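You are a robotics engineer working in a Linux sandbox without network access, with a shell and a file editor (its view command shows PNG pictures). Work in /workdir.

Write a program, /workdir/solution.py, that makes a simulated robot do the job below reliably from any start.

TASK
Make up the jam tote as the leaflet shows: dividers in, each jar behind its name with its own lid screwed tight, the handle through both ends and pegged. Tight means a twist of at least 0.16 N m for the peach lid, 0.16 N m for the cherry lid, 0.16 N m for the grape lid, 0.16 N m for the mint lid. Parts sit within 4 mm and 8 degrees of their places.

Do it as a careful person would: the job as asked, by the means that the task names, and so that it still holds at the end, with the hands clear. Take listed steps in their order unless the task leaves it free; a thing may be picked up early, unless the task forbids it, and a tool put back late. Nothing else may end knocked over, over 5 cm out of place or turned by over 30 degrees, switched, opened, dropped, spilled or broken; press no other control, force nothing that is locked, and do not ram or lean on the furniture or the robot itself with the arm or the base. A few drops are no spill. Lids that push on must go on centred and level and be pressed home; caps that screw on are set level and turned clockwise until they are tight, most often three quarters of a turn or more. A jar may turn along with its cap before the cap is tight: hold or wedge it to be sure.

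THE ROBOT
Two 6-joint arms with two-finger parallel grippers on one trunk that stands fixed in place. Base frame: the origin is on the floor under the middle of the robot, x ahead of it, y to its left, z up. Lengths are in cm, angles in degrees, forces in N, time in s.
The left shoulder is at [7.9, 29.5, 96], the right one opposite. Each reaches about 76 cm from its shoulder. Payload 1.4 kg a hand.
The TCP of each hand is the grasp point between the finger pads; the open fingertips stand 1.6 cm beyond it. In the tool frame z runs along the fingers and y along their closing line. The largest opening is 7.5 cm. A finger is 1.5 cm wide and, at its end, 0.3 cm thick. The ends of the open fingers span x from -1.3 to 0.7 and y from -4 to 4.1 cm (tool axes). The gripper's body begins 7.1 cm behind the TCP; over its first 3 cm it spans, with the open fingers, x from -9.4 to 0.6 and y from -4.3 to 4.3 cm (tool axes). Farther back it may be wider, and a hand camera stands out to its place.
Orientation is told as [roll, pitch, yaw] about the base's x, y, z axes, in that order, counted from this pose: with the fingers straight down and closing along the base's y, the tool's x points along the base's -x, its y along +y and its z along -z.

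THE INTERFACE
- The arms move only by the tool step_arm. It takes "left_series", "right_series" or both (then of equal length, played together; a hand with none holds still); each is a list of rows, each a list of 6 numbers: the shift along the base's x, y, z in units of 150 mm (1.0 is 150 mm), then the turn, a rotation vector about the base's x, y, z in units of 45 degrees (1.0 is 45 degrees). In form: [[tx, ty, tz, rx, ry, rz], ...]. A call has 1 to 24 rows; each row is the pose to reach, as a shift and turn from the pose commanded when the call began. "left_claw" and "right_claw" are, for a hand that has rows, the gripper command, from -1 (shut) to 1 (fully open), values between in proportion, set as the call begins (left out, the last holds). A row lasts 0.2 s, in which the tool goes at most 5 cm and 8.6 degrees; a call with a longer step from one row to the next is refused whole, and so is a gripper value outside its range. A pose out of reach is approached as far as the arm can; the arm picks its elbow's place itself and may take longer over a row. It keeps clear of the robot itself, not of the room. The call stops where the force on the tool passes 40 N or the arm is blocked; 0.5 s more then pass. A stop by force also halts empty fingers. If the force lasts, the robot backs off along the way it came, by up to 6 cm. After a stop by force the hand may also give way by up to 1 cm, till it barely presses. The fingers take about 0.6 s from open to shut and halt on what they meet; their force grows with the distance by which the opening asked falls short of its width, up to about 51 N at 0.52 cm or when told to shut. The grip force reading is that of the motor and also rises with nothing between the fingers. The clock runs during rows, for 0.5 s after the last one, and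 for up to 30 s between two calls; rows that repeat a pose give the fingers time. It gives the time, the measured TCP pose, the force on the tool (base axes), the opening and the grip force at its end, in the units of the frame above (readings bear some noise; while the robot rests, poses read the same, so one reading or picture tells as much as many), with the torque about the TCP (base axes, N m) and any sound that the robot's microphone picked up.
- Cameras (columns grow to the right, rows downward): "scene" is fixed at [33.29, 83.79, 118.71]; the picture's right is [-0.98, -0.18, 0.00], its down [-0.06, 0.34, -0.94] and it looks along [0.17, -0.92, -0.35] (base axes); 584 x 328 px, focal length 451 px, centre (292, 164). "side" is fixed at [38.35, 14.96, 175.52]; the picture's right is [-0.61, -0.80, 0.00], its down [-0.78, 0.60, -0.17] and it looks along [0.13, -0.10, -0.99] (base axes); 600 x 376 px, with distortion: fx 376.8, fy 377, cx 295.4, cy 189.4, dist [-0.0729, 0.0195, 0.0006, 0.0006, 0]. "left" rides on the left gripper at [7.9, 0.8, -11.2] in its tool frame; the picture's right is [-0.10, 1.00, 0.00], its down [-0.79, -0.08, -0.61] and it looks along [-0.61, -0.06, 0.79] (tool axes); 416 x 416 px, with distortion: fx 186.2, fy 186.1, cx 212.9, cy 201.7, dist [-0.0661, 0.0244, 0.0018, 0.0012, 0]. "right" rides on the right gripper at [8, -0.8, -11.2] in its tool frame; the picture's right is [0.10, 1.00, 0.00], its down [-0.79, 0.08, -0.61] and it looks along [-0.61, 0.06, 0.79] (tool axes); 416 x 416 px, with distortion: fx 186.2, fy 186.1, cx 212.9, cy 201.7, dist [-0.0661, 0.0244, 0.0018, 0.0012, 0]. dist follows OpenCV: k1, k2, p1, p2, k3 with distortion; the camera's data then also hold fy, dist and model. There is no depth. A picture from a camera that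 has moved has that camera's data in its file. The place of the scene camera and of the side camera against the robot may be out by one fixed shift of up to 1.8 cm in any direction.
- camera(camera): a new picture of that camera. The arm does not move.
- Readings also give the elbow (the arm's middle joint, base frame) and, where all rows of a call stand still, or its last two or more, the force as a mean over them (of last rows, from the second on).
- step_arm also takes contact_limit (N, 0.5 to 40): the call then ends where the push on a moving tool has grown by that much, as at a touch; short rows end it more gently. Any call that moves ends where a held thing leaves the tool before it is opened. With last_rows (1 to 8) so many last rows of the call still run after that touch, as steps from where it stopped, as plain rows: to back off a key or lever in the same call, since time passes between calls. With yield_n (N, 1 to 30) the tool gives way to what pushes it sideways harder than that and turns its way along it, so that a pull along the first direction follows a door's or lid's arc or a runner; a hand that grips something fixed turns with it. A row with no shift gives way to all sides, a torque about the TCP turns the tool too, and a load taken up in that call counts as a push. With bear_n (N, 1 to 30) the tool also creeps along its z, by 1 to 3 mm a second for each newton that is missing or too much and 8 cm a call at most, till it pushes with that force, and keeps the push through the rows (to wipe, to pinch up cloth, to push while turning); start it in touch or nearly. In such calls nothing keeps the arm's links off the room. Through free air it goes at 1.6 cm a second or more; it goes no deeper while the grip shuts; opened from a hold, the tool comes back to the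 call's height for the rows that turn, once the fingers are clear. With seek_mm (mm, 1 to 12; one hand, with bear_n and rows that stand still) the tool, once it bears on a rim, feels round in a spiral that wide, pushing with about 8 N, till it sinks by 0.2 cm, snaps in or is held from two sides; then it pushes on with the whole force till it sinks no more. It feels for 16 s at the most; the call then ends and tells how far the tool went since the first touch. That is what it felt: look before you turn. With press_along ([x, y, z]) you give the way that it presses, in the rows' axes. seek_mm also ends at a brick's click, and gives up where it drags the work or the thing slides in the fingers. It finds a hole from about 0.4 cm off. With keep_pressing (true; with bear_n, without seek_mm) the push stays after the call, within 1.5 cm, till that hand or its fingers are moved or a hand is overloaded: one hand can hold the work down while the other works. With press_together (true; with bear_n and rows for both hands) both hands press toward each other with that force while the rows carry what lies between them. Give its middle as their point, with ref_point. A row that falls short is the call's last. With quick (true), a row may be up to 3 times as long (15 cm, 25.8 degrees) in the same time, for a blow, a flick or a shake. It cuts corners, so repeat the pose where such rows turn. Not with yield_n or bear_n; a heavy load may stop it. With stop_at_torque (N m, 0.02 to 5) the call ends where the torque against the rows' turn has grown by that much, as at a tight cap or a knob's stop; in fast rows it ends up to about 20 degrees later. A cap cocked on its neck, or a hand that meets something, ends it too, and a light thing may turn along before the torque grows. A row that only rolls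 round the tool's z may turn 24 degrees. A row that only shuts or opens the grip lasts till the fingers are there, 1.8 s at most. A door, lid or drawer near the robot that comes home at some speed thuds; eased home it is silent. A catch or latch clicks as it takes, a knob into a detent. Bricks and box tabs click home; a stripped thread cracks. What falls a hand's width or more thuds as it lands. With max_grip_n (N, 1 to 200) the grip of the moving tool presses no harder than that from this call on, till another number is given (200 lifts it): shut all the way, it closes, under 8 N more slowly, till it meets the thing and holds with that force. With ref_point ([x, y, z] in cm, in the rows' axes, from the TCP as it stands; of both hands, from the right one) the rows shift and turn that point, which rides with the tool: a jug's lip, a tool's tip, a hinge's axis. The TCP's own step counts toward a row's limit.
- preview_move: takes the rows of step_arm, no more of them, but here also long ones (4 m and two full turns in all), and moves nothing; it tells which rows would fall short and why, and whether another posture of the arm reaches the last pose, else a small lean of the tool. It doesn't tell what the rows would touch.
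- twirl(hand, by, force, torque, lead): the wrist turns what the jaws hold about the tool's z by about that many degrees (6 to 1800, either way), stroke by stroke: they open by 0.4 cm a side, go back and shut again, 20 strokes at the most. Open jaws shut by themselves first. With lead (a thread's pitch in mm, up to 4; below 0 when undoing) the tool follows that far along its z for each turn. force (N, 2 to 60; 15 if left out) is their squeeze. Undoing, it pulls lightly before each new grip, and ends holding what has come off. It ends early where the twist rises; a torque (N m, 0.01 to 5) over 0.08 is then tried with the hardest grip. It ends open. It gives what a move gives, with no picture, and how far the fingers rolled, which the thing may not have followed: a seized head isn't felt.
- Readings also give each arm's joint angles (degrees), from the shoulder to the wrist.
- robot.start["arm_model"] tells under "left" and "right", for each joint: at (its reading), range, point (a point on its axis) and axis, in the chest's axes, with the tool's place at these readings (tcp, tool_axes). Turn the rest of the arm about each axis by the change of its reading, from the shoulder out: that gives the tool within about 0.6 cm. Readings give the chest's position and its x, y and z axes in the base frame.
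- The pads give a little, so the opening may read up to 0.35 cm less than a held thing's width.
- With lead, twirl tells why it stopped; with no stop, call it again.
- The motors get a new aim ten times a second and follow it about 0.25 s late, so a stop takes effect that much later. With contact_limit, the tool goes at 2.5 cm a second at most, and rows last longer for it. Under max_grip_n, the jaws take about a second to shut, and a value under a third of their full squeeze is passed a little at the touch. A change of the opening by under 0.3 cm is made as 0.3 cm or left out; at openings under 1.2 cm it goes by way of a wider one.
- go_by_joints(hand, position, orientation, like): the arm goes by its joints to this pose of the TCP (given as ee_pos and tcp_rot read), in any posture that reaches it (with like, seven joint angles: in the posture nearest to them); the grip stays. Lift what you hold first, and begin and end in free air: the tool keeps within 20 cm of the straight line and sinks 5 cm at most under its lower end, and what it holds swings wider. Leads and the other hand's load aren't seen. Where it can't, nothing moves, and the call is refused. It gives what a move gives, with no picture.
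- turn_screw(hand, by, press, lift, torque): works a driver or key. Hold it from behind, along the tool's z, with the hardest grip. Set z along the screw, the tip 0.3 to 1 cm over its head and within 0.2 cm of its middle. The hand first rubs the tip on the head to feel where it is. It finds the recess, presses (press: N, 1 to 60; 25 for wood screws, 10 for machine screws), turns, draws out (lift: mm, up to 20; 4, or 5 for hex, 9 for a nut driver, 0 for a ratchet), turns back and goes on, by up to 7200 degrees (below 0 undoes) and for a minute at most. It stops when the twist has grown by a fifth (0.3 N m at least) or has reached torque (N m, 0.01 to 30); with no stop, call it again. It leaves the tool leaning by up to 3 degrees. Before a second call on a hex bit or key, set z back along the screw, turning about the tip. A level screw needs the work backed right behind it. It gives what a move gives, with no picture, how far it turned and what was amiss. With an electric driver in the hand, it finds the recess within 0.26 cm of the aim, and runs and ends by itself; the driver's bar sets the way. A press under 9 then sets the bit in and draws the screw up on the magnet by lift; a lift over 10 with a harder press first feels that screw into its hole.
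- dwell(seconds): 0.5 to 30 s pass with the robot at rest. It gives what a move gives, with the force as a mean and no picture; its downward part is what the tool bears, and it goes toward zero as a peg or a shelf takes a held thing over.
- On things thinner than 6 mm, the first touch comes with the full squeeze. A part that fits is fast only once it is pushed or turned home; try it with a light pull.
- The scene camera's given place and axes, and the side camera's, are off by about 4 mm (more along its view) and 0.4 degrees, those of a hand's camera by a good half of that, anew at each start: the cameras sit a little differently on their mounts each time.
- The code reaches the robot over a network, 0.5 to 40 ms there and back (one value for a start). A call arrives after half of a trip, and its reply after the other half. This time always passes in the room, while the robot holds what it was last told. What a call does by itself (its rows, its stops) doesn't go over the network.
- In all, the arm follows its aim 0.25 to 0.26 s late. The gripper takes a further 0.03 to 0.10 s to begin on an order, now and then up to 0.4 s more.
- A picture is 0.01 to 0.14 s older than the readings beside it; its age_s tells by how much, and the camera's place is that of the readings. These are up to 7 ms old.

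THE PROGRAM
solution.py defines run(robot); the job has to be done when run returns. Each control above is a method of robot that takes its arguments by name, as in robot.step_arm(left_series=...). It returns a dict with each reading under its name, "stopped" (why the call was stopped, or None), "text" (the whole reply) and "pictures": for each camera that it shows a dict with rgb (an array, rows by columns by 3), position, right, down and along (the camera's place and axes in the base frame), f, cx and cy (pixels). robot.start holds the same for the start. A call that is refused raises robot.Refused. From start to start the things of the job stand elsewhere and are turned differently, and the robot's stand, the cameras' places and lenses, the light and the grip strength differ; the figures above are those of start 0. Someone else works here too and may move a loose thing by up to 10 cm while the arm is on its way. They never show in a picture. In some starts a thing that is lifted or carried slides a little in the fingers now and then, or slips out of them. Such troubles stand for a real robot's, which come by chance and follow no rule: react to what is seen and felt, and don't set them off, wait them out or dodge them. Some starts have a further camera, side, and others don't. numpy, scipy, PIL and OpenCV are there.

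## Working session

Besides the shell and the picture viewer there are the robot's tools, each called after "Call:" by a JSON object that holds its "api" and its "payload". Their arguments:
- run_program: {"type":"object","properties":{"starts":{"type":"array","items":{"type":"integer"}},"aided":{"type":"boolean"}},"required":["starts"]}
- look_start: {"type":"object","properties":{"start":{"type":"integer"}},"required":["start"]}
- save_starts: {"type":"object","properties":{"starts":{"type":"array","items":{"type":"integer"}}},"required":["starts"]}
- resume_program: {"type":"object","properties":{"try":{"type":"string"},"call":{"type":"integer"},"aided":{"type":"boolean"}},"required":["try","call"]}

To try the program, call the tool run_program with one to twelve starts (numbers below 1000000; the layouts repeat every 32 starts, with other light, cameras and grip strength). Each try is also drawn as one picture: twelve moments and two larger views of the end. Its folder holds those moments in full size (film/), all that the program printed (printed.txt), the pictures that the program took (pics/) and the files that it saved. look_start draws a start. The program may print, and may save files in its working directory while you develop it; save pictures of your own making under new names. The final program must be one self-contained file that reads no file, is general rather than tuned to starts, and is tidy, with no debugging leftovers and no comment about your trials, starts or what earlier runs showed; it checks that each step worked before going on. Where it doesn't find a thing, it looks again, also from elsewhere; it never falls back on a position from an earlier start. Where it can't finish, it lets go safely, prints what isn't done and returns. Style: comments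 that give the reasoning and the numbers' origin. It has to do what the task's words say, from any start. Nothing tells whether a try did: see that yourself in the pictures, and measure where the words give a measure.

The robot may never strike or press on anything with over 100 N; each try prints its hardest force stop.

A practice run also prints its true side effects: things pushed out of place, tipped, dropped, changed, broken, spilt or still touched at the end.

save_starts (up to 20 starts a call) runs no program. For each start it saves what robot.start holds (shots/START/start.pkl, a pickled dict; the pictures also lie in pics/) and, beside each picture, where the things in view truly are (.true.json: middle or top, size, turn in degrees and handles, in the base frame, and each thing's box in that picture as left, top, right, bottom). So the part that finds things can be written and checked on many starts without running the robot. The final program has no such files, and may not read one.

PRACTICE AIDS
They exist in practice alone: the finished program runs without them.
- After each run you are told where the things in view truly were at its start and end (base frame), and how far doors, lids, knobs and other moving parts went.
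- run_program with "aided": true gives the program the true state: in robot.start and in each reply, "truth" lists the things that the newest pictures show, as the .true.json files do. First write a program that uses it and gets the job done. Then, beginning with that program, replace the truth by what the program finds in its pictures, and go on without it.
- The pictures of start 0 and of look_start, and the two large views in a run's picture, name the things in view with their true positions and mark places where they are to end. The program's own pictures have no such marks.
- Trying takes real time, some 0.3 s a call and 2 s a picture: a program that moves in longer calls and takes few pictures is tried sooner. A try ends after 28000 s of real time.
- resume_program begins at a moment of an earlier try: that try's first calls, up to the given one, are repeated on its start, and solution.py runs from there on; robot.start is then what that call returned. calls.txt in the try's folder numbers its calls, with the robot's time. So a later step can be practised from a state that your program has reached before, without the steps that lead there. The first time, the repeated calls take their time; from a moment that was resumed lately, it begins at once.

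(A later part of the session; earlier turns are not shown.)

```bash
cd /workdir && cat src/30_things.py src/75_paths.py tools/hook.py
```

```text
# ---------------------------------------------------------------- the kit
# Sizes were measured in close-up pictures. Each part's origin is the middle of its underside
# (the bar's is its centre); the tote's long side is its y, and its names face -x.

FLAVOURS = ("peach", "cherry", "grape", "mint")  # along the name plates, from +y to -y
CELL_Y = dict(zip(FLAVOURS, (7.95, 2.65, -2.65, -7.95)))
SLOT_Y = (5.3, -5.3)
FLOOR_Z, WALL_Z, POST_Z = 0.6, 3.8, 12.6
POST_IN, POST_OUT = 10.4, 11.2
HOLE_Z = 10.7  # middle of the posts' holes, which are 0.1 wider than the bar on each side
BAR_HALF = np.array([0.7, 13.7, 0.6])
PEG_Y = 11.95  # the bar's peg holes
JAR_R, JAR_H, LID_R, LID_H = 2.2, 5.2, 2.3, 1.2
HEAD_R, SHAFT_R, SHAFT_H, PEG_H = 0.65, 0.25, 1.8, 3.3
LID_REST, LID_SEAT = 4.6, 4.3  # a lid's underside above the jar's foot: set on, and screwed home
PEG_Z = BAR_HALF[2] - SHAFT_H  # a peg's tip below the bar's axis, when its head rests on the bar
DIVIDER_HALF, DIVIDER_T, DIVIDER_H = 2.8, 0.4, 3.2


def tote_shape():
    s = Shape().box(pm(2.45), pm(POST_IN), (0, FLOOR_Z), "wood")
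    s.box(pm(2.45), pm(0.2), (FLOOR_Z, WALL_Z), "wood")
    for k in (-1, 1):
        end = (k * POST_IN, k * POST_OUT)
        s.plate([(-3.25, 0), (3.25, 0), (3.25, WALL_Z), (1.8, 5), (-1.8, 5), (-3.25, WALL_Z)], end, "wood")
        for z in ((5, HOLE_Z - 0.7), (HOLE_Z + 0.7, POST_Z)):
            s.box(pm(1.8), end, z, "wood")
        for x in ((-1.8, -0.8), (0.8, 1.8)):
            s.box(x, end, (HOLE_Z - 0.7, HOLE_Z + 0.7), "wood")
        s.box((k * 2.88, k * 3.25), pm(POST_IN), (0, WALL_Z), "wood")
        for y in ((-POST_IN, -5.6), pm(5.0), (5.6, POST_IN)):  # the slots lie between these
            s.box((k * 2.45, k * 2.88), y, (FLOOR_Z, WALL_Z), "wood")
    for flavour, y in zip(FLAVOURS, (7.8, 2.6, -2.6, -7.8)):
        s.box((-3.26, -3.25), (y - 2.35, y + 2.35), (0.87, 3.06), flavour)
    return s.done()


def board_shape():
    """The board, origin on its top, with the peg block, the divider stands and the bar's rests."""
    s = Shape().box(pm(16.93), pm(26.43), (-0.8, 0), "board")
    s.box((-11.7, -9.3), (-9.6, -2.4), (0, 2.0), "wood")
    for y, k in itertools.product((2.5, 7.5), (-1, 1)):
        s.box((-12.5, -8.5), (y + k * 0.42, y + k * 0.8), (0, 0.97), "board")
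    for y in (-12.5, 4.5):
        s.box((9.8, 13.2), (y - 0.5, y + 0.5), (0, 1.2), "board")
    return s.done()


def bar_shape():
    ring = lambda w, y, h: [(-w, y, -h), (w, y, -h), (w, y, h), (-w, y, h)]
    w, tip, h = BAR_HALF
    s = Shape().loft(ring(w, 0.55 - tip, h), ring(w, tip - 0.55, h), "walnut")
    for k in (-1, 1):
        s.loft(ring(w, k * (tip - 0.55), h), ring(w - 0.2, k * tip, h - 0.2), "walnut")
        for z in (-h, h):
            s.lathe([(0.34, z - 0.003), (0.34, z + 0.003)], "unknown", False, (0, k * PEG_Y))
            s.circle(0.34, z, (0, k * PEG_Y))
    return s.done()


def jar_shape(flavour):
    """What shows of a jar: the glass is too faint, so the jam inside and the label's borders."""
    s = Shape().lathe([(1.86, 0.4), (1.99, 0.8), (1.99, 3.35), (1.65, 4.42)], flavour + " jam")
    s.lathe([(JAR_R, 1.45), (JAR_R, 2.75)], "unknown", False)
    s.circle(JAR_R, 1.45)
    s.circle(JAR_R, 2.75)
    return s.done()


TOTE, BOARD, BAR = tote_shape(), board_shape(), bar_shape()
DIVIDER = Shape().box(pm(DIVIDER_HALF), pm(DIVIDER_T / 2), (0, DIVIDER_H), "walnut").done()
PEG = Shape().lathe([(SHAFT_R, 0), (SHAFT_R, SHAFT_H)], "peg").lathe([(0.645, SHAFT_H), (0.645, 3.23)], "peg").done()
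JARS = {f: jar_shape(f) for f in FLAVOURS}
GLASS = Shape().lathe([(JAR_R, 0), (JAR_R, 3.65), (1.95, 4.2), (1.95, JAR_H)], "unknown").done()
LIDS = {f: Shape().lathe([(2.26, 0), (2.26, LID_H)], f).done() for f in FLAVOURS}

# ---------------------------------------------------------------- the gripper
# A finger's sections, measured with the other hand's camera: tool z, back edge x, and the inner
# and outer face's y beyond the pad. Its front edge, toward the camera, is straight.

FINGER_FRONT = 0.63
FINGER_SECTIONS = np.array([(1.45, -0.48, 0.0, 0.31), (0.2, -1.62, 0.0, 0.53), (-1.2, -2.87, 0.08, 0.76),
                            (-2.8, -4.29, 0.17, 1.41), (-4.3, -6.01, 0.26, 2.03), (-5.5, -8.67, 0.33, 2.51)])
WIDEST = 7.5


def finger_shape(k):
    s = Shape()
    rings = [[(back, k * inner, z), (FINGER_FRONT, k * inner, z), (FINGER_FRONT, k * outer, z), (back, k * outer, z)]
             for z, back, inner, outer in FINGER_SECTIONS]
    for a, b in zip(rings, rings[1:]):
        s.loft(a, b, "grey")
    return s.done()


def finger_balls():
    """Balls (x, y, z, radius) that fill the finger on the +y side; points mark its edges."""
    balls = []
    for z in (1.55, 1.2, 0.8, 0.4, 0.0, -0.5, -1.1, -1.8, -2.6, -3.5, -4.5, -5.5, -6.4):
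        back, inner, outer = (np.interp(-z, -FINGER_SECTIONS[:, 0], c) for c in FINGER_SECTIONS.T[1:])
        r = (outer - inner) / 2 * (z < 1.5)
        n = int((FINGER_FRONT - back - 2 * r) / (0.3 + r)) + 2
        balls += [(x, (inner + outer) / 2, z, r) for x in np.linspace(back + r, FINGER_FRONT - r, n)]
        balls += [(x, outer, z, 0) for x in (back, FINGER_FRONT)]
    return np.array(balls)


FINGERS = {k: finger_shape(k) for k in (-1, 1)}
PALM = Shape().box((-9.4, 0.8), pm(6.5), (-9, -5.52), "grey").box((-7.4, -1.4), pm(3), (-20, -9), "grey").done()
FINGER_BALLS = finger_balls()
# The body (as the robot's description gives it), its motor, and the camera on its stalk.
BODY_BALLS = np.array([(x, y, -8.4, 1.9) for x in np.linspace(-8, -0.8, 4) for y in np.linspace(-3.1, 3.1, 4)]
                      + [(-4.4, 0, z, 3.3) for z in (-11, -14, -17)]
                      + [(x, 0, -11 - 0.2 * x, 1.0) for x in (0, 2, 4, 6)] + [(9.6, 0, -12.7, 2.4)])


def hand_balls(gap):
    finger = FINGER_BALLS + (0, gap / 2, 0, 0)
    return np.vstack([finger, finger * (1, -1, 1, 1), BODY_BALLS])


# ---------------------------------------------------------------- keeping clear

RNG = np.random.default_rng(1)
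ROOM = 1.3  # clearance on the way, where the hand strays by up to a centimetre
NO_BALLS = np.zeros((0, 4))


def load_balls(thing, grip):
    """A thing's edges as points in the frame of the tool that holds it with `grip` (thing in tool)."""
    points = thing.solid.points[::7]
    return np.c_[apply(grip, points), np.zeros(len(points))]


def arm_balls(arm, q, balls):
    """Hand balls (tool frame) and balls along the links in the world, for a stack of joint angles."""
    T, joints, axes = arm.chain(np.atleast_2d(q))
    hand = balls[:, :3] @ T[:, :3, :3].transpose(0, 2, 1) + T[:, None, :3, 3]
    shoulder, elbow, pitch, wrist = joints[:, 1:5].transpose(1, 0, 2)
    # The forearm starts 6 cm above the elbow, and the yaw motor stands out 10 cm from the wrist.
    crook = elbow + 6 * unit(np.cross(pitch - elbow, axes[:, 2]))
    links = [np.linspace(a, b, n, axis=1) for a, b, n in (((shoulder + elbow) / 2, elbow, 4), (crook, pitch, 7),
                                                         (wrist, wrist - 6.5 * axes[:, 4], 3))]
    return np.concatenate([hand, *links], 1), np.r_[balls[:, 3], np.full(14, 3.7)]


def own_balls(arm, gap=None, coarse=False):
    balls = hand_balls(arm.gap if gap is None else gap)
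    if coarse:
        balls = np.vstack([balls[:-len(BODY_BALLS):3], BODY_BALLS])
    return np.vstack([balls, load_balls(arm.held, arm.held.local)]) if arm.held else balls


def clearances(world, arm, q, balls, skip=(), others=None, reach=2.5):
    """The distance (up to `reach`) from each ball of an arm to everything else, for a stack of joint
    angles. `others` are joint angles of the other arm to keep clear of instead of its present ones."""
    points, radii = arm_balls(arm, q, balls)
    count, points = len(points), points.reshape(-1, 3)
    radii = np.tile(radii, count)
    x, y, z = points.T
    # Off the board nothing is modelled, so stay high: the leaflet leans behind it, a heap of cloth
    # may lie on its left, and the robot's stand is in front.
    far = np.minimum.reduce([np.maximum(z + 0.8, -21 - x), 0.89 * (18.5 - x) + 0.45 * z,
                             np.maximum.reduce([33 - np.abs(y), z - np.where(y > 0, 10.5, 2), -12 - x]), x + 56])
    solids = [(BOARD, np.eye(4))] + [(t.solid, t.T) for t in world.known if t not in skip and not t.rides_on(arm)]
    low = np.flatnonzero(z - radii < max(apply(T, s.middle)[2] + s.radius for s, T in solids[1:] or solids) + reach)
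    for shape, T in solids:
        far[low] = np.minimum(far[low], shape.distance(apply(inv(T), points[low]), radii[low] + reach))
    if others is None or len(others):
        centres, sizes = arm_balls(arm.other, arm.other.q if others is None else others, own_balls(arm.other, coarse=True))
        sizes, centres = np.tile(sizes, len(centres)) + 1.5, centres.reshape(-1, 3)
        near = np.flatnonzero(box_distance(points, centres.min(0), centres.max(0)) < radii + sizes.max() + reach)
        far[near] = np.minimum(far[near], (cdist(points[near], centres) - sizes).min(1))
    return np.minimum((far - radii).reshape(count, -1), reach)


def clearance(*args, **options):
    return clearances(*args, **options).min(1)


def span(arm, a, b):
    """About how far the farthest part of the hand goes between two postures."""
    A, B = arm.pose(a), arm.pose(b)
    return max(norm(B[:3, 3] - A[:3, 3]), 0.3 * np.abs(b - a).max(), 15 * norm(twist(A, B)[3:]))


def standoff(world, arm, T, balls, skip=()):
    """A pose in the open from which the tool can go straight to T."""
    back = -T[:3, 2] * (1, 1, 0)
    shifts = np.array([(side[0], side[1], up) for up in (2, 3.5, 6, 9) for side in
                       [(0, 0), *(k * unit(back)[:2] for k in (1.5, 3)), (1.5, 0), (-1.5, 0), (0, 1.5), (0, -1.5)]])
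    shares = np.linspace(0, 1, 8) ** 1.5
    q, leeway = arm.solve(poses(T[:3, 3] + shifts[:, None] * shares[:, None], T[:3, :3]))
    each = clearances(world, arm, q.reshape(-1, 6), balls, skip, reach=ROOM + 0.3).reshape(*leeway.shape, -1)
    clear = each.min(2)
    # No part of the hand should pass a thing closer than it ends up to anything.
    squeeze = np.maximum(np.minimum(each[:, :1], 0.7) - each, 0).max((1, 2))
    merit = (clear[:, -1] - 2 * squeeze + 3 * np.minimum(clear - clear[:, :1], 0).min(1) + np.minimum(clear, 0.8).mean(1)
             - np.abs(shifts) @ (0.1, 0.1, 0.02) - 9 * (leeway.min(1) < 1))
    return shifted(T, shifts[merit.argmax()])


def route(world, arm, goal):
    """Postures to pass on the way to a goal: none, one or two, each leg straight in the joints."""
    balls, start = own_balls(arm, coarse=True), arm.q
    ends = clearance(world, arm, np.array([start, goal]), balls)
    checked = {}

    def free(a, b):
        if (a, b) not in checked:
            q = np.linspace(nodes[a], nodes[b], int(span(arm, nodes[a], nodes[b]) / 1.2) + 3)
            # Next to a tight start or goal the full room cannot be asked for.
            need = np.minimum.reduce([np.full(len(q), ROOM)] + [
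                room - 0.15 + 0.1 * np.abs(q - end).max(1) for room, end in zip(ends, (start, goal))])
            checked[a, b] = (clearance(world, arm, q, balls, reach=ROOM + 0.1) > need - 1e-6).all()
        return checked[a, b]

    nodes = [start, goal]
    if free(0, 1):
        return [goal]
    for width in (1.0, 2.0, 3.0):
        shares = RNG.choice([0, 0, 0.25, 0.5, 0.75, 1, 1], 70)[:, None]
        T = arm.pose(start + shares * (goal - start) + RNG.normal(size=(70, 6)) * 4 * (width - 1))
        T[:, :3, 3] += RNG.normal(size=(70, 3)) * (1.5 * width) + np.outer(RNG.uniform(2, 8 + 6 * width, 70), (-0.3, 0, 1))
        q, leeway = arm.solve(T)
        q = q[leeway > 3]
        nodes += list(q[clearance(world, arm, q, balls) > ROOM + 0.3]) if len(q) else []
        places = np.hstack([arm.pose(np.array(nodes))[:, :3, 3], 0.2 * np.array(nodes)])
        d = cdist(places, places)
        cost = d[0][:, None] + d + d[1][None] + 3 * (d > 0)
        budget = len(checked) + 160
        for a, b in zip(*np.unravel_index(np.argsort(cost, None), cost.shape)):
            if min(a, b) > 1 and free(0, a) and free(b, 1) and (a == b or free(a, b)):
                return [nodes[i] for i in dict.fromkeys((a, b, 1))]
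            if len(checked) > budget:
                break
    raise NoWay(f"no free way for the {arm.side} arm")


def swing(arm, postures, pace=2.6):
    """Moves straight in the joints from posture to posture."""
    path, last = [], arm.q
    for q in postures:
        path += list(last + np.outer(eased(int(span(arm, last, q) / pace) + 2), q - last))
        last = q
    if not arm.follow(path, hold=2):
        raise Trouble(f"the {arm.side} arm was stopped: {arm.reply['stopped']}")


def withdraw(world, arm):
    """Takes the hand out into the open, if it is close to something. A held thing is first lifted
    straight out of whatever it sits in."""
    if arm.held:
        ups = np.arange(0, 4.5, 0.3)
        q = arm.solve(poses(arm.T[:3, 3] + np.outer(ups, EZ), arm.T[:3, :3]))[0]
        room = clearance(world, arm, q, load_balls(arm.held, arm.held.local), others=[], reach=0.35)
        if room.argmax():
            arm.follow(arm.line(shifted(arm.T, (ups[room.argmax()] + 0.3) * EZ), 0.6), free=False)
    balls = own_balls(arm)
    if clearance(world, arm, arm.q, balls, others=[])[0] < ROOM:
        arm.follow(arm.line(standoff(world, arm, arm.T, balls)), free=False)


def travel(world, arm, T):
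    """Takes the tool to a pose in the open."""
    goal, leeway = arm.solve(T)
    if leeway < 0:
        raise Trouble(f"out of the {arm.side} arm's reach")
    withdraw(world, arm)
    swing(arm, route(world, arm, goal))
# ---- dev hooks (never part of the final program)
import pickle, time, traceback, builtins
np.set_printoptions(suppress=True, linewidth=200, precision=2)
_log = open('dev.txt', 'w'); _N = [0, 0]; _W = [None]
def dev(*a): builtins.print('[%d]' % _N[0], *a, file=_log, flush=True)
def print(*a, **k): dev('PRINT', *a); builtins.print(*a, **k)
_TW = np.array([1, 1, 1, 57.3, 57.3, 57.3])
class _Robot:
    def __init__(s, r): s.r = r; s.start = r.start; s.Refused = r.Refused; s.truth = None
    def __getattr__(s, n):
        def call(**k):
            o = getattr(s.r, n)(**k); _N[0] += 1
            if o.get('stopped'): dev('STOPPED', o['stopped'])
            extra = [l for l in o['text'].split('\n') if n != 'camera' and ('reach' in l or not l.startswith(('left', 'right', 'clock', 'chest', 'truth', 'stop')))]
            if extra: dev('TEXT', extra)
            if n == 'camera' and o.get('truth'): s.truth = o['truth']
            return o
        return call
def _draw(m, k, scale=2):
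    pic = m.views[k][0].what; im = cv2.resize(pic.rgb.astype(np.uint8), None, fx=scale, fy=scale, interpolation=cv2.INTER_CUBIC)
    n = np.cumsum([0] + [len(e.owner) for e in m.edges])
    for p, h in zip(m.edges[k].pixels, m.hit[n[k]:n[k + 1]]):
        cv2.circle(im, tuple(np.round(((p + .5) * scale - .5) * 4).astype(int)), 2, (0, 255, 0) if h > .4 else (255, 0, 255), -1, cv2.LINE_AA, 2)
    return im[:300 * scale]
_look = World.look
def _look2(self, *arms, focus=(), **k):
    T0 = [a.T for a in arms]; F0 = [t.T for t in focus]; t0 = time.process_time()
    ok = _look(self, *arms, focus=focus, **k); m = self.match; m.linearise()
    if not ok: dev('look FAILED'); return ok
    cv2.imwrite('look%04d.jpg' % _N[0], np.hstack([_draw(m, i) for i in range(len(arms))])[..., ::-1], [1, 88])
    dev('look', ok, '%.1fs' % (time.process_time() - t0), *['%s %.2f/%d %s' % (a.side[0], *m.support(view=i), twist(T, a.T)[:3]) for i, (a, T) in enumerate(zip(arms, T0))],
        *['| %s %.2f/%d %s' % (t.name, *t.support, twist(T, t.T) * _TW) for t, T in zip(focus, F0)])
    return ok
World.look = _look2
def _wrap(name, after=None):
    f = globals()[name]
    def g(*a, **k):
        n0 = _N[0]; t0 = time.process_time()
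        try: r = f(*a, **k)
        except Trouble as e: dev(name, 'TROUBLE', e); raise
        dev(name, 'calls', _N[0] - n0, '%.1fs' % (time.process_time() - t0), after(r, *a, **k) if after else '')
        return r
    globals()[name] = g
def _ct(T): return 'at %s course %.0f tilt %.0f' % (T[:3, 3], heading(np.cross(T[:3, 1], EZ)), angle(T[:3, 2], -EZ))
_wrap('settle', lambda r, w, arm, goal, point, *a, **k: (r, twist(arm.T @ pose(point), goal @ pose(point)) * _TW))
_wrap('travel', lambda r, w, arm, T, **k: '%s %s q %s err %s' % (arm.side, _ct(T), arm.q.round(), twist(arm.T, T)[:3]))
_wrap('pick', lambda r, w, arm, thing, *a, **k: '%s %s gap %.2f' % (arm.side, thing.name, arm.gap))
for _n in ('set_in', 'survey', 'recover', 'put_down'): _wrap(_n)
_wrap('press_home', lambda r, arm, T, *a, **k: (r, twist(T, arm.held.T) * _TW))
_init = World.__init__
def _init2(self, robot): _init(self, robot); _W[0] = self
World.__init__ = _init2
def save_state(tag):
    w = _W[0]; r = w.robot; keep = (w.views, getattr(w, 'match', None)); w.views, w.match, w.robot = [], None, None
    for a in w.arms: a.robot = None; a.lens.rgb = None; a.reply = {'stopped': None, 'text': ''}
    import copyreg, io
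    shapes = {id(v): k for k, v in _shapes().items()}
    class P(pickle.Pickler):
        def persistent_id(s, o):
            if isinstance(o, Shape): return shapes[id(o)]
            if isinstance(o, type) and o.__name__ in _CLS and o is globals()[o.__name__]: return 'cls:' + o.__name__
    with open('state_%04d_%s.pkl' % (_N[0], tag), 'wb') as f: P(f).dump(w)
    w.views, w.match = keep; w.robot = r
    for a in w.arms: a.robot = r
    dev('STATE', tag)
_CLS = ('World', 'Arm', 'Thing', 'Filter', 'Kinematics', 'Picture')
def _shapes(): return dict(TOTE=TOTE, BAR=BAR, DIVIDER=DIVIDER, PEG=PEG, GLASS=GLASS, **{'J' + k: v for k, v in JARS.items()}, **{'L' + k: v for k, v in LIDS.items()})
def load_state(data, robot):
    import io
    class U(pickle.Unpickler):
        def persistent_load(s, k): return globals()[k[4:]] if k.startswith('cls:') else _shapes()[k]
    w = U(io.BytesIO(data)).load(); w.robot = robot; _W[0] = w
    for a in w.arms: a.robot = robot; a.__dict__.setdefault('shut', False); a.__dict__.setdefault('pinch', (0, 200))
    for t in w.things:
        for k, v in dict(last=None, astray=False, handled=False, rest=None).items(): t.__dict__.setdefault(k, v)
    return w
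_run = run
def truth(w, key):
    dev('TRUTH', *['%s %s yaw %s tilt %s;' % (t['name'], t['centre'], t.get('yaw'), t.get('tilt')) for t in w.robot.truth or [] if key in t['name'] or t['name'] == 'wooden tote'])
def run(robot):
    try:
        if 'STATE' in globals():
            import base64, zlib
            _N[0] = STATE[0]; r = _Robot(robot); w = load_state(zlib.decompress(base64.b64decode(STATE[1])), r); work(w); finish(w)
        else: _run(_Robot(robot))
    except Exception: dev(traceback.format_exc()); builtins.print(traceback.format_exc()[-400:])
    try: save_state('end')
    except Exception: dev(traceback.format_exc())
def rel(world, f):
    t = {t['name']: t for t in world.robot.truth or []}
    j, l = t.get(f + ' jam jar'), t.get(f + ' lid')
    if j and l: return 'REL %s %s %s %s %s %s' % (wrap(l['yaw'] - j['yaw']), j['yaw'], j['centre'], l['centre'][2], l['tilt'], [(x['centre'], x['yaw']) for n, x in t.items() if 'tote' in n and 'leaf' not in n])
_log2 = open('moves.txt', 'w'); _follow = Arm.follow
def _follow2(self, path, push=None, joints=None, **k):
    q0 = self.q.copy(); T0 = self.T; r = _follow(self, path, push=push, joints=joints, **k); goal = np.array(path)[-1]
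    builtins.print('[%d]' % _N[0], self.side[0], 'q', self.q.round(1), 'asked', goal - q0, 'first', np.array(path)[0] - q0, 'miss', self.q - goal, 'j', ''.join(map(str, joints * 1)) if joints is not None else '-', 'xyz miss', twist(self.pose(goal), self.T)[:3], 'F', self.force, file=_log2, flush=True)
    return r
Arm.follow = _follow2
```

```bash
cd /workdir && cat tools/st.py tools/ed.py tools/build.py tools/variant.py && ls runs | tail -30 && ls runs/033_start0 | head -40 && cat src/50_kinematics.py | head -70
```

```text
exec(open('/workdir/tools/dev.py').read())
import types
os.chdir('/workdir/tmp'); sys.path.insert(0,'/workdir')
h=open('/workdir/tools/hook.py').read(); exec(h[h.index('_CLS = '):h.index('_run = run')].replace('_W[0] = w','pass')); os.chdir('/workdir')
def state(path):
    return load_state(open(glob.glob(path)[0],'rb').read(),None)
def load_pic(png):
    d=json.load(open(png[:-3]+'json')); d['rgb']=cv2.imread(png)[...,::-1]; return Picture(d)
def relook(w,png,**k):
    arm=getattr(w,png.split('_')[-1][:-4]); p=load_pic(png)
    arm.q=arm.kin.solve(p.told@inv(arm.mount))[0]; arm.errors.fade('local',0); arm.errors.P+=np.diag((0.1*arm.errors.sigma)**2); arm.picture=lambda:p
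    return w.look(arm,**k)
def sub(p,*pairs):
    s=open('/workdir/'+p).read()
    for a,b in zip(pairs[::2],pairs[1::2]):
        assert s.count(a)==1,(p,a,s.count(a)); s=s.replace(a,b)
    open('/workdir/'+p,'w').write(s)
# build.py [state.pkl] [extra files...]: concatenates src/*.py (+ dev extras) into solution.py
import sys,glob,base64,zlib,os
text=''.join(open(f).read() for f in sorted(glob.glob('/workdir/src/*.py')))
for f in sys.argv[1:]:
    if f.endswith('.pkl'):
        n=int(os.path.basename(f).split('_')[1]); print('resume',f.split('/')[-2],'call',n)
        text+='\nSTATE = %r\n'%((n,base64.b64encode(zlib.compress(open(f,'rb').read()))),)
    else: text+='\n\n'+open(f).read()
compile(text,'solution.py','exec'); open('/workdir/solution.py','w').write(text)
# variant.py "start:regex" ... -> tmp/x_var.py, which limits to_do() to matching steps for those starts (0..31)
import sys,pickle
V={}
for a in sys.argv[1:]:
    ss,r=a.split(':',1)
    for s in ss.split(','):
        st=pickle.load(open(f'/workdir/shots/{s}/start.pkl','rb')); V[tuple(list(st['left_ee_pos'])+list(st['right_ee_pos']))]=r
open('/workdir/tmp/x_var.py','w').write('''import re
_V=%r
_to_do=to_do
def to_do(world):
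    st=world.robot.start; k=np.r_[st['left_ee_pos'],st['right_ee_pos']]
    r=_V[min(_V,key=lambda v: norm(k-v))]
    return [s for s in _to_do(world) if re.search(r,s[0])]
'''%V)
021_start0
022_start0
023_start0
024_start0
025_start0
026_start0
027_start0
028_start0
029_start0
030_start0
031_start3
031_start5
031_start6
031_start7
032_start0
032_start1
032_start11
032_start14
032_start2
032_start3
032_start4
032_start5
032_start6
032_start7
032_start8
032_start9
033_start0
033_start14
033_start3
033_start9
calls.txt
dev.txt
film
film.png
look0007.jpg
look0008.jpg
look0010.jpg
look0012.jpg
look0015.jpg
look0017.jpg
look0024.jpg
look0028.jpg
look0036.jpg
look0040.jpg
look0042.jpg
look0049.jpg
look0054.jpg
look0065.jpg
look0069.jpg
look0071.jpg
look0078.jpg
look0081.jpg
look0087.jpg
look0095.jpg
look0098.jpg
look0099.jpg
look0102.jpg
look0105.jpg
look0109.jpg
look0111.jpg
look0117.jpg
look0122.jpg
look0130.jpg
look0133.jpg
look0135.jpg
look0142.jpg
look0146.jpg
look0156.jpg
look0159.jpg
look0161.jpg


# ---------------------------------------------------------------- kinematics
# Joint angles here are geometric, in degrees: azimuth, the three pitches (positive downward),
# wrist yaw and roll. All functions take one pose or a stack of them.


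def turns(axis, degrees):
    """A stack of rotations about base axis 0, 1 or 2."""
    c, s = np.cos(np.multiply(degrees, DEG)), np.sin(np.multiply(degrees, DEG))
    R = np.zeros(np.shape(c) + (3, 3))
    i, j = (axis + 1) % 3, (axis + 2) % 3
    R[..., axis, axis], R[..., i, i], R[..., j, j], R[..., i, j], R[..., j, i] = 1, c, c, -s, s
    return R


def poses(p, R):
    T = np.zeros(np.broadcast_shapes(np.shape(p)[:-1], R.shape[:-2]) + (4, 4))
    T[..., :3, :3], T[..., :3, 3], T[..., 3, 3] = R, p, 1
    return T


def aimed(course, tilt, lean=0.0):
    """Tool axes with the fingers tilted from straight down toward a course, then leant to its left."""
    return turns(2, course) @ turns(1, np.negative(tilt)) @ turns(0, lean) @ FINGERS_DOWN


class Kinematics:
    """The arm as its motors see it; lengths and limits come from the robot's own model."""

    def __init__(self, start, side):
        model = start["arm_model"][side]
        chest = pose(start["chest position"], square(np.array(start["chest axes"]).T))
        used = [i for i, (low, high) in enumerate(model["range"]) if high > low]
        points = apply(chest, np.array(model["point"])[used])
        axes = np.array(model["axis"])[used] @ chest[:3, :3].T
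        tool = chest @ pose(model["tcp"], square(np.array(model["tool_axes"]).T))
        wrist = points[5] + axes[5] * ((points[4] - points[5]) @ axes[5])  # where the last two axes meet
        self.base = np.r_[points[0, :2], points[1, 2]]
        self.lengths = np.linalg.norm(np.diff([self.base, *points[1:4], wrist], axis=0), axis=1)
        self.tip = -apply(inv(tool), wrist)
        here = self.solve(tool)[0]
        sense = np.sign((self.chain(here)[2] * axes).sum(1))
        travel = np.array(model["range"])[used] - np.array(model["at"])[used, None]
        self.low, self.high = np.sort(here[:, None] + sense[:, None] * travel).T
        self.low[2] = 26  # a straighter elbow follows its commands poorly

    def chain(self, q):
        """The tool's pose, and a point on and the direction of each joint axis."""
        q = np.asarray(q, float)
        plane = turns(2, q[..., 0])
        out, across = plane[..., 0], plane[..., 1]
        pitch = np.cumsum(q[..., 1:4], -1)
        points = [self.base + 0 * out, self.base + self.lengths[0] * out]
        for i in range(3):
            p = pitch[..., i, None] * DEG
            points.append(points[-1] + self.lengths[i + 1] * (np.cos(p) * out - np.sin(p) * EZ))
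        wrist = plane @ turns(1, pitch[..., 2] + 90)
        R = wrist @ turns(0, q[..., 4]) @ turns(2, q[..., 5])
        axes = [plane[..., 2], across, across, across, wrist[..., 0], R[..., 2]]
        return poses(points[-1] + R @ self.tip, R), np.stack(points + points[-1:], -2), np.stack(axes, -2)

    def pose(self, q):
        return self.chain(q)[0]

    def jacobian(self, q):
        """The tool's twist per degree of each joint."""
        T, points, axes = self.chain(q)
        return np.c_[np.cross(axes, T[:3, 3] - points), axes].T * DEG
```

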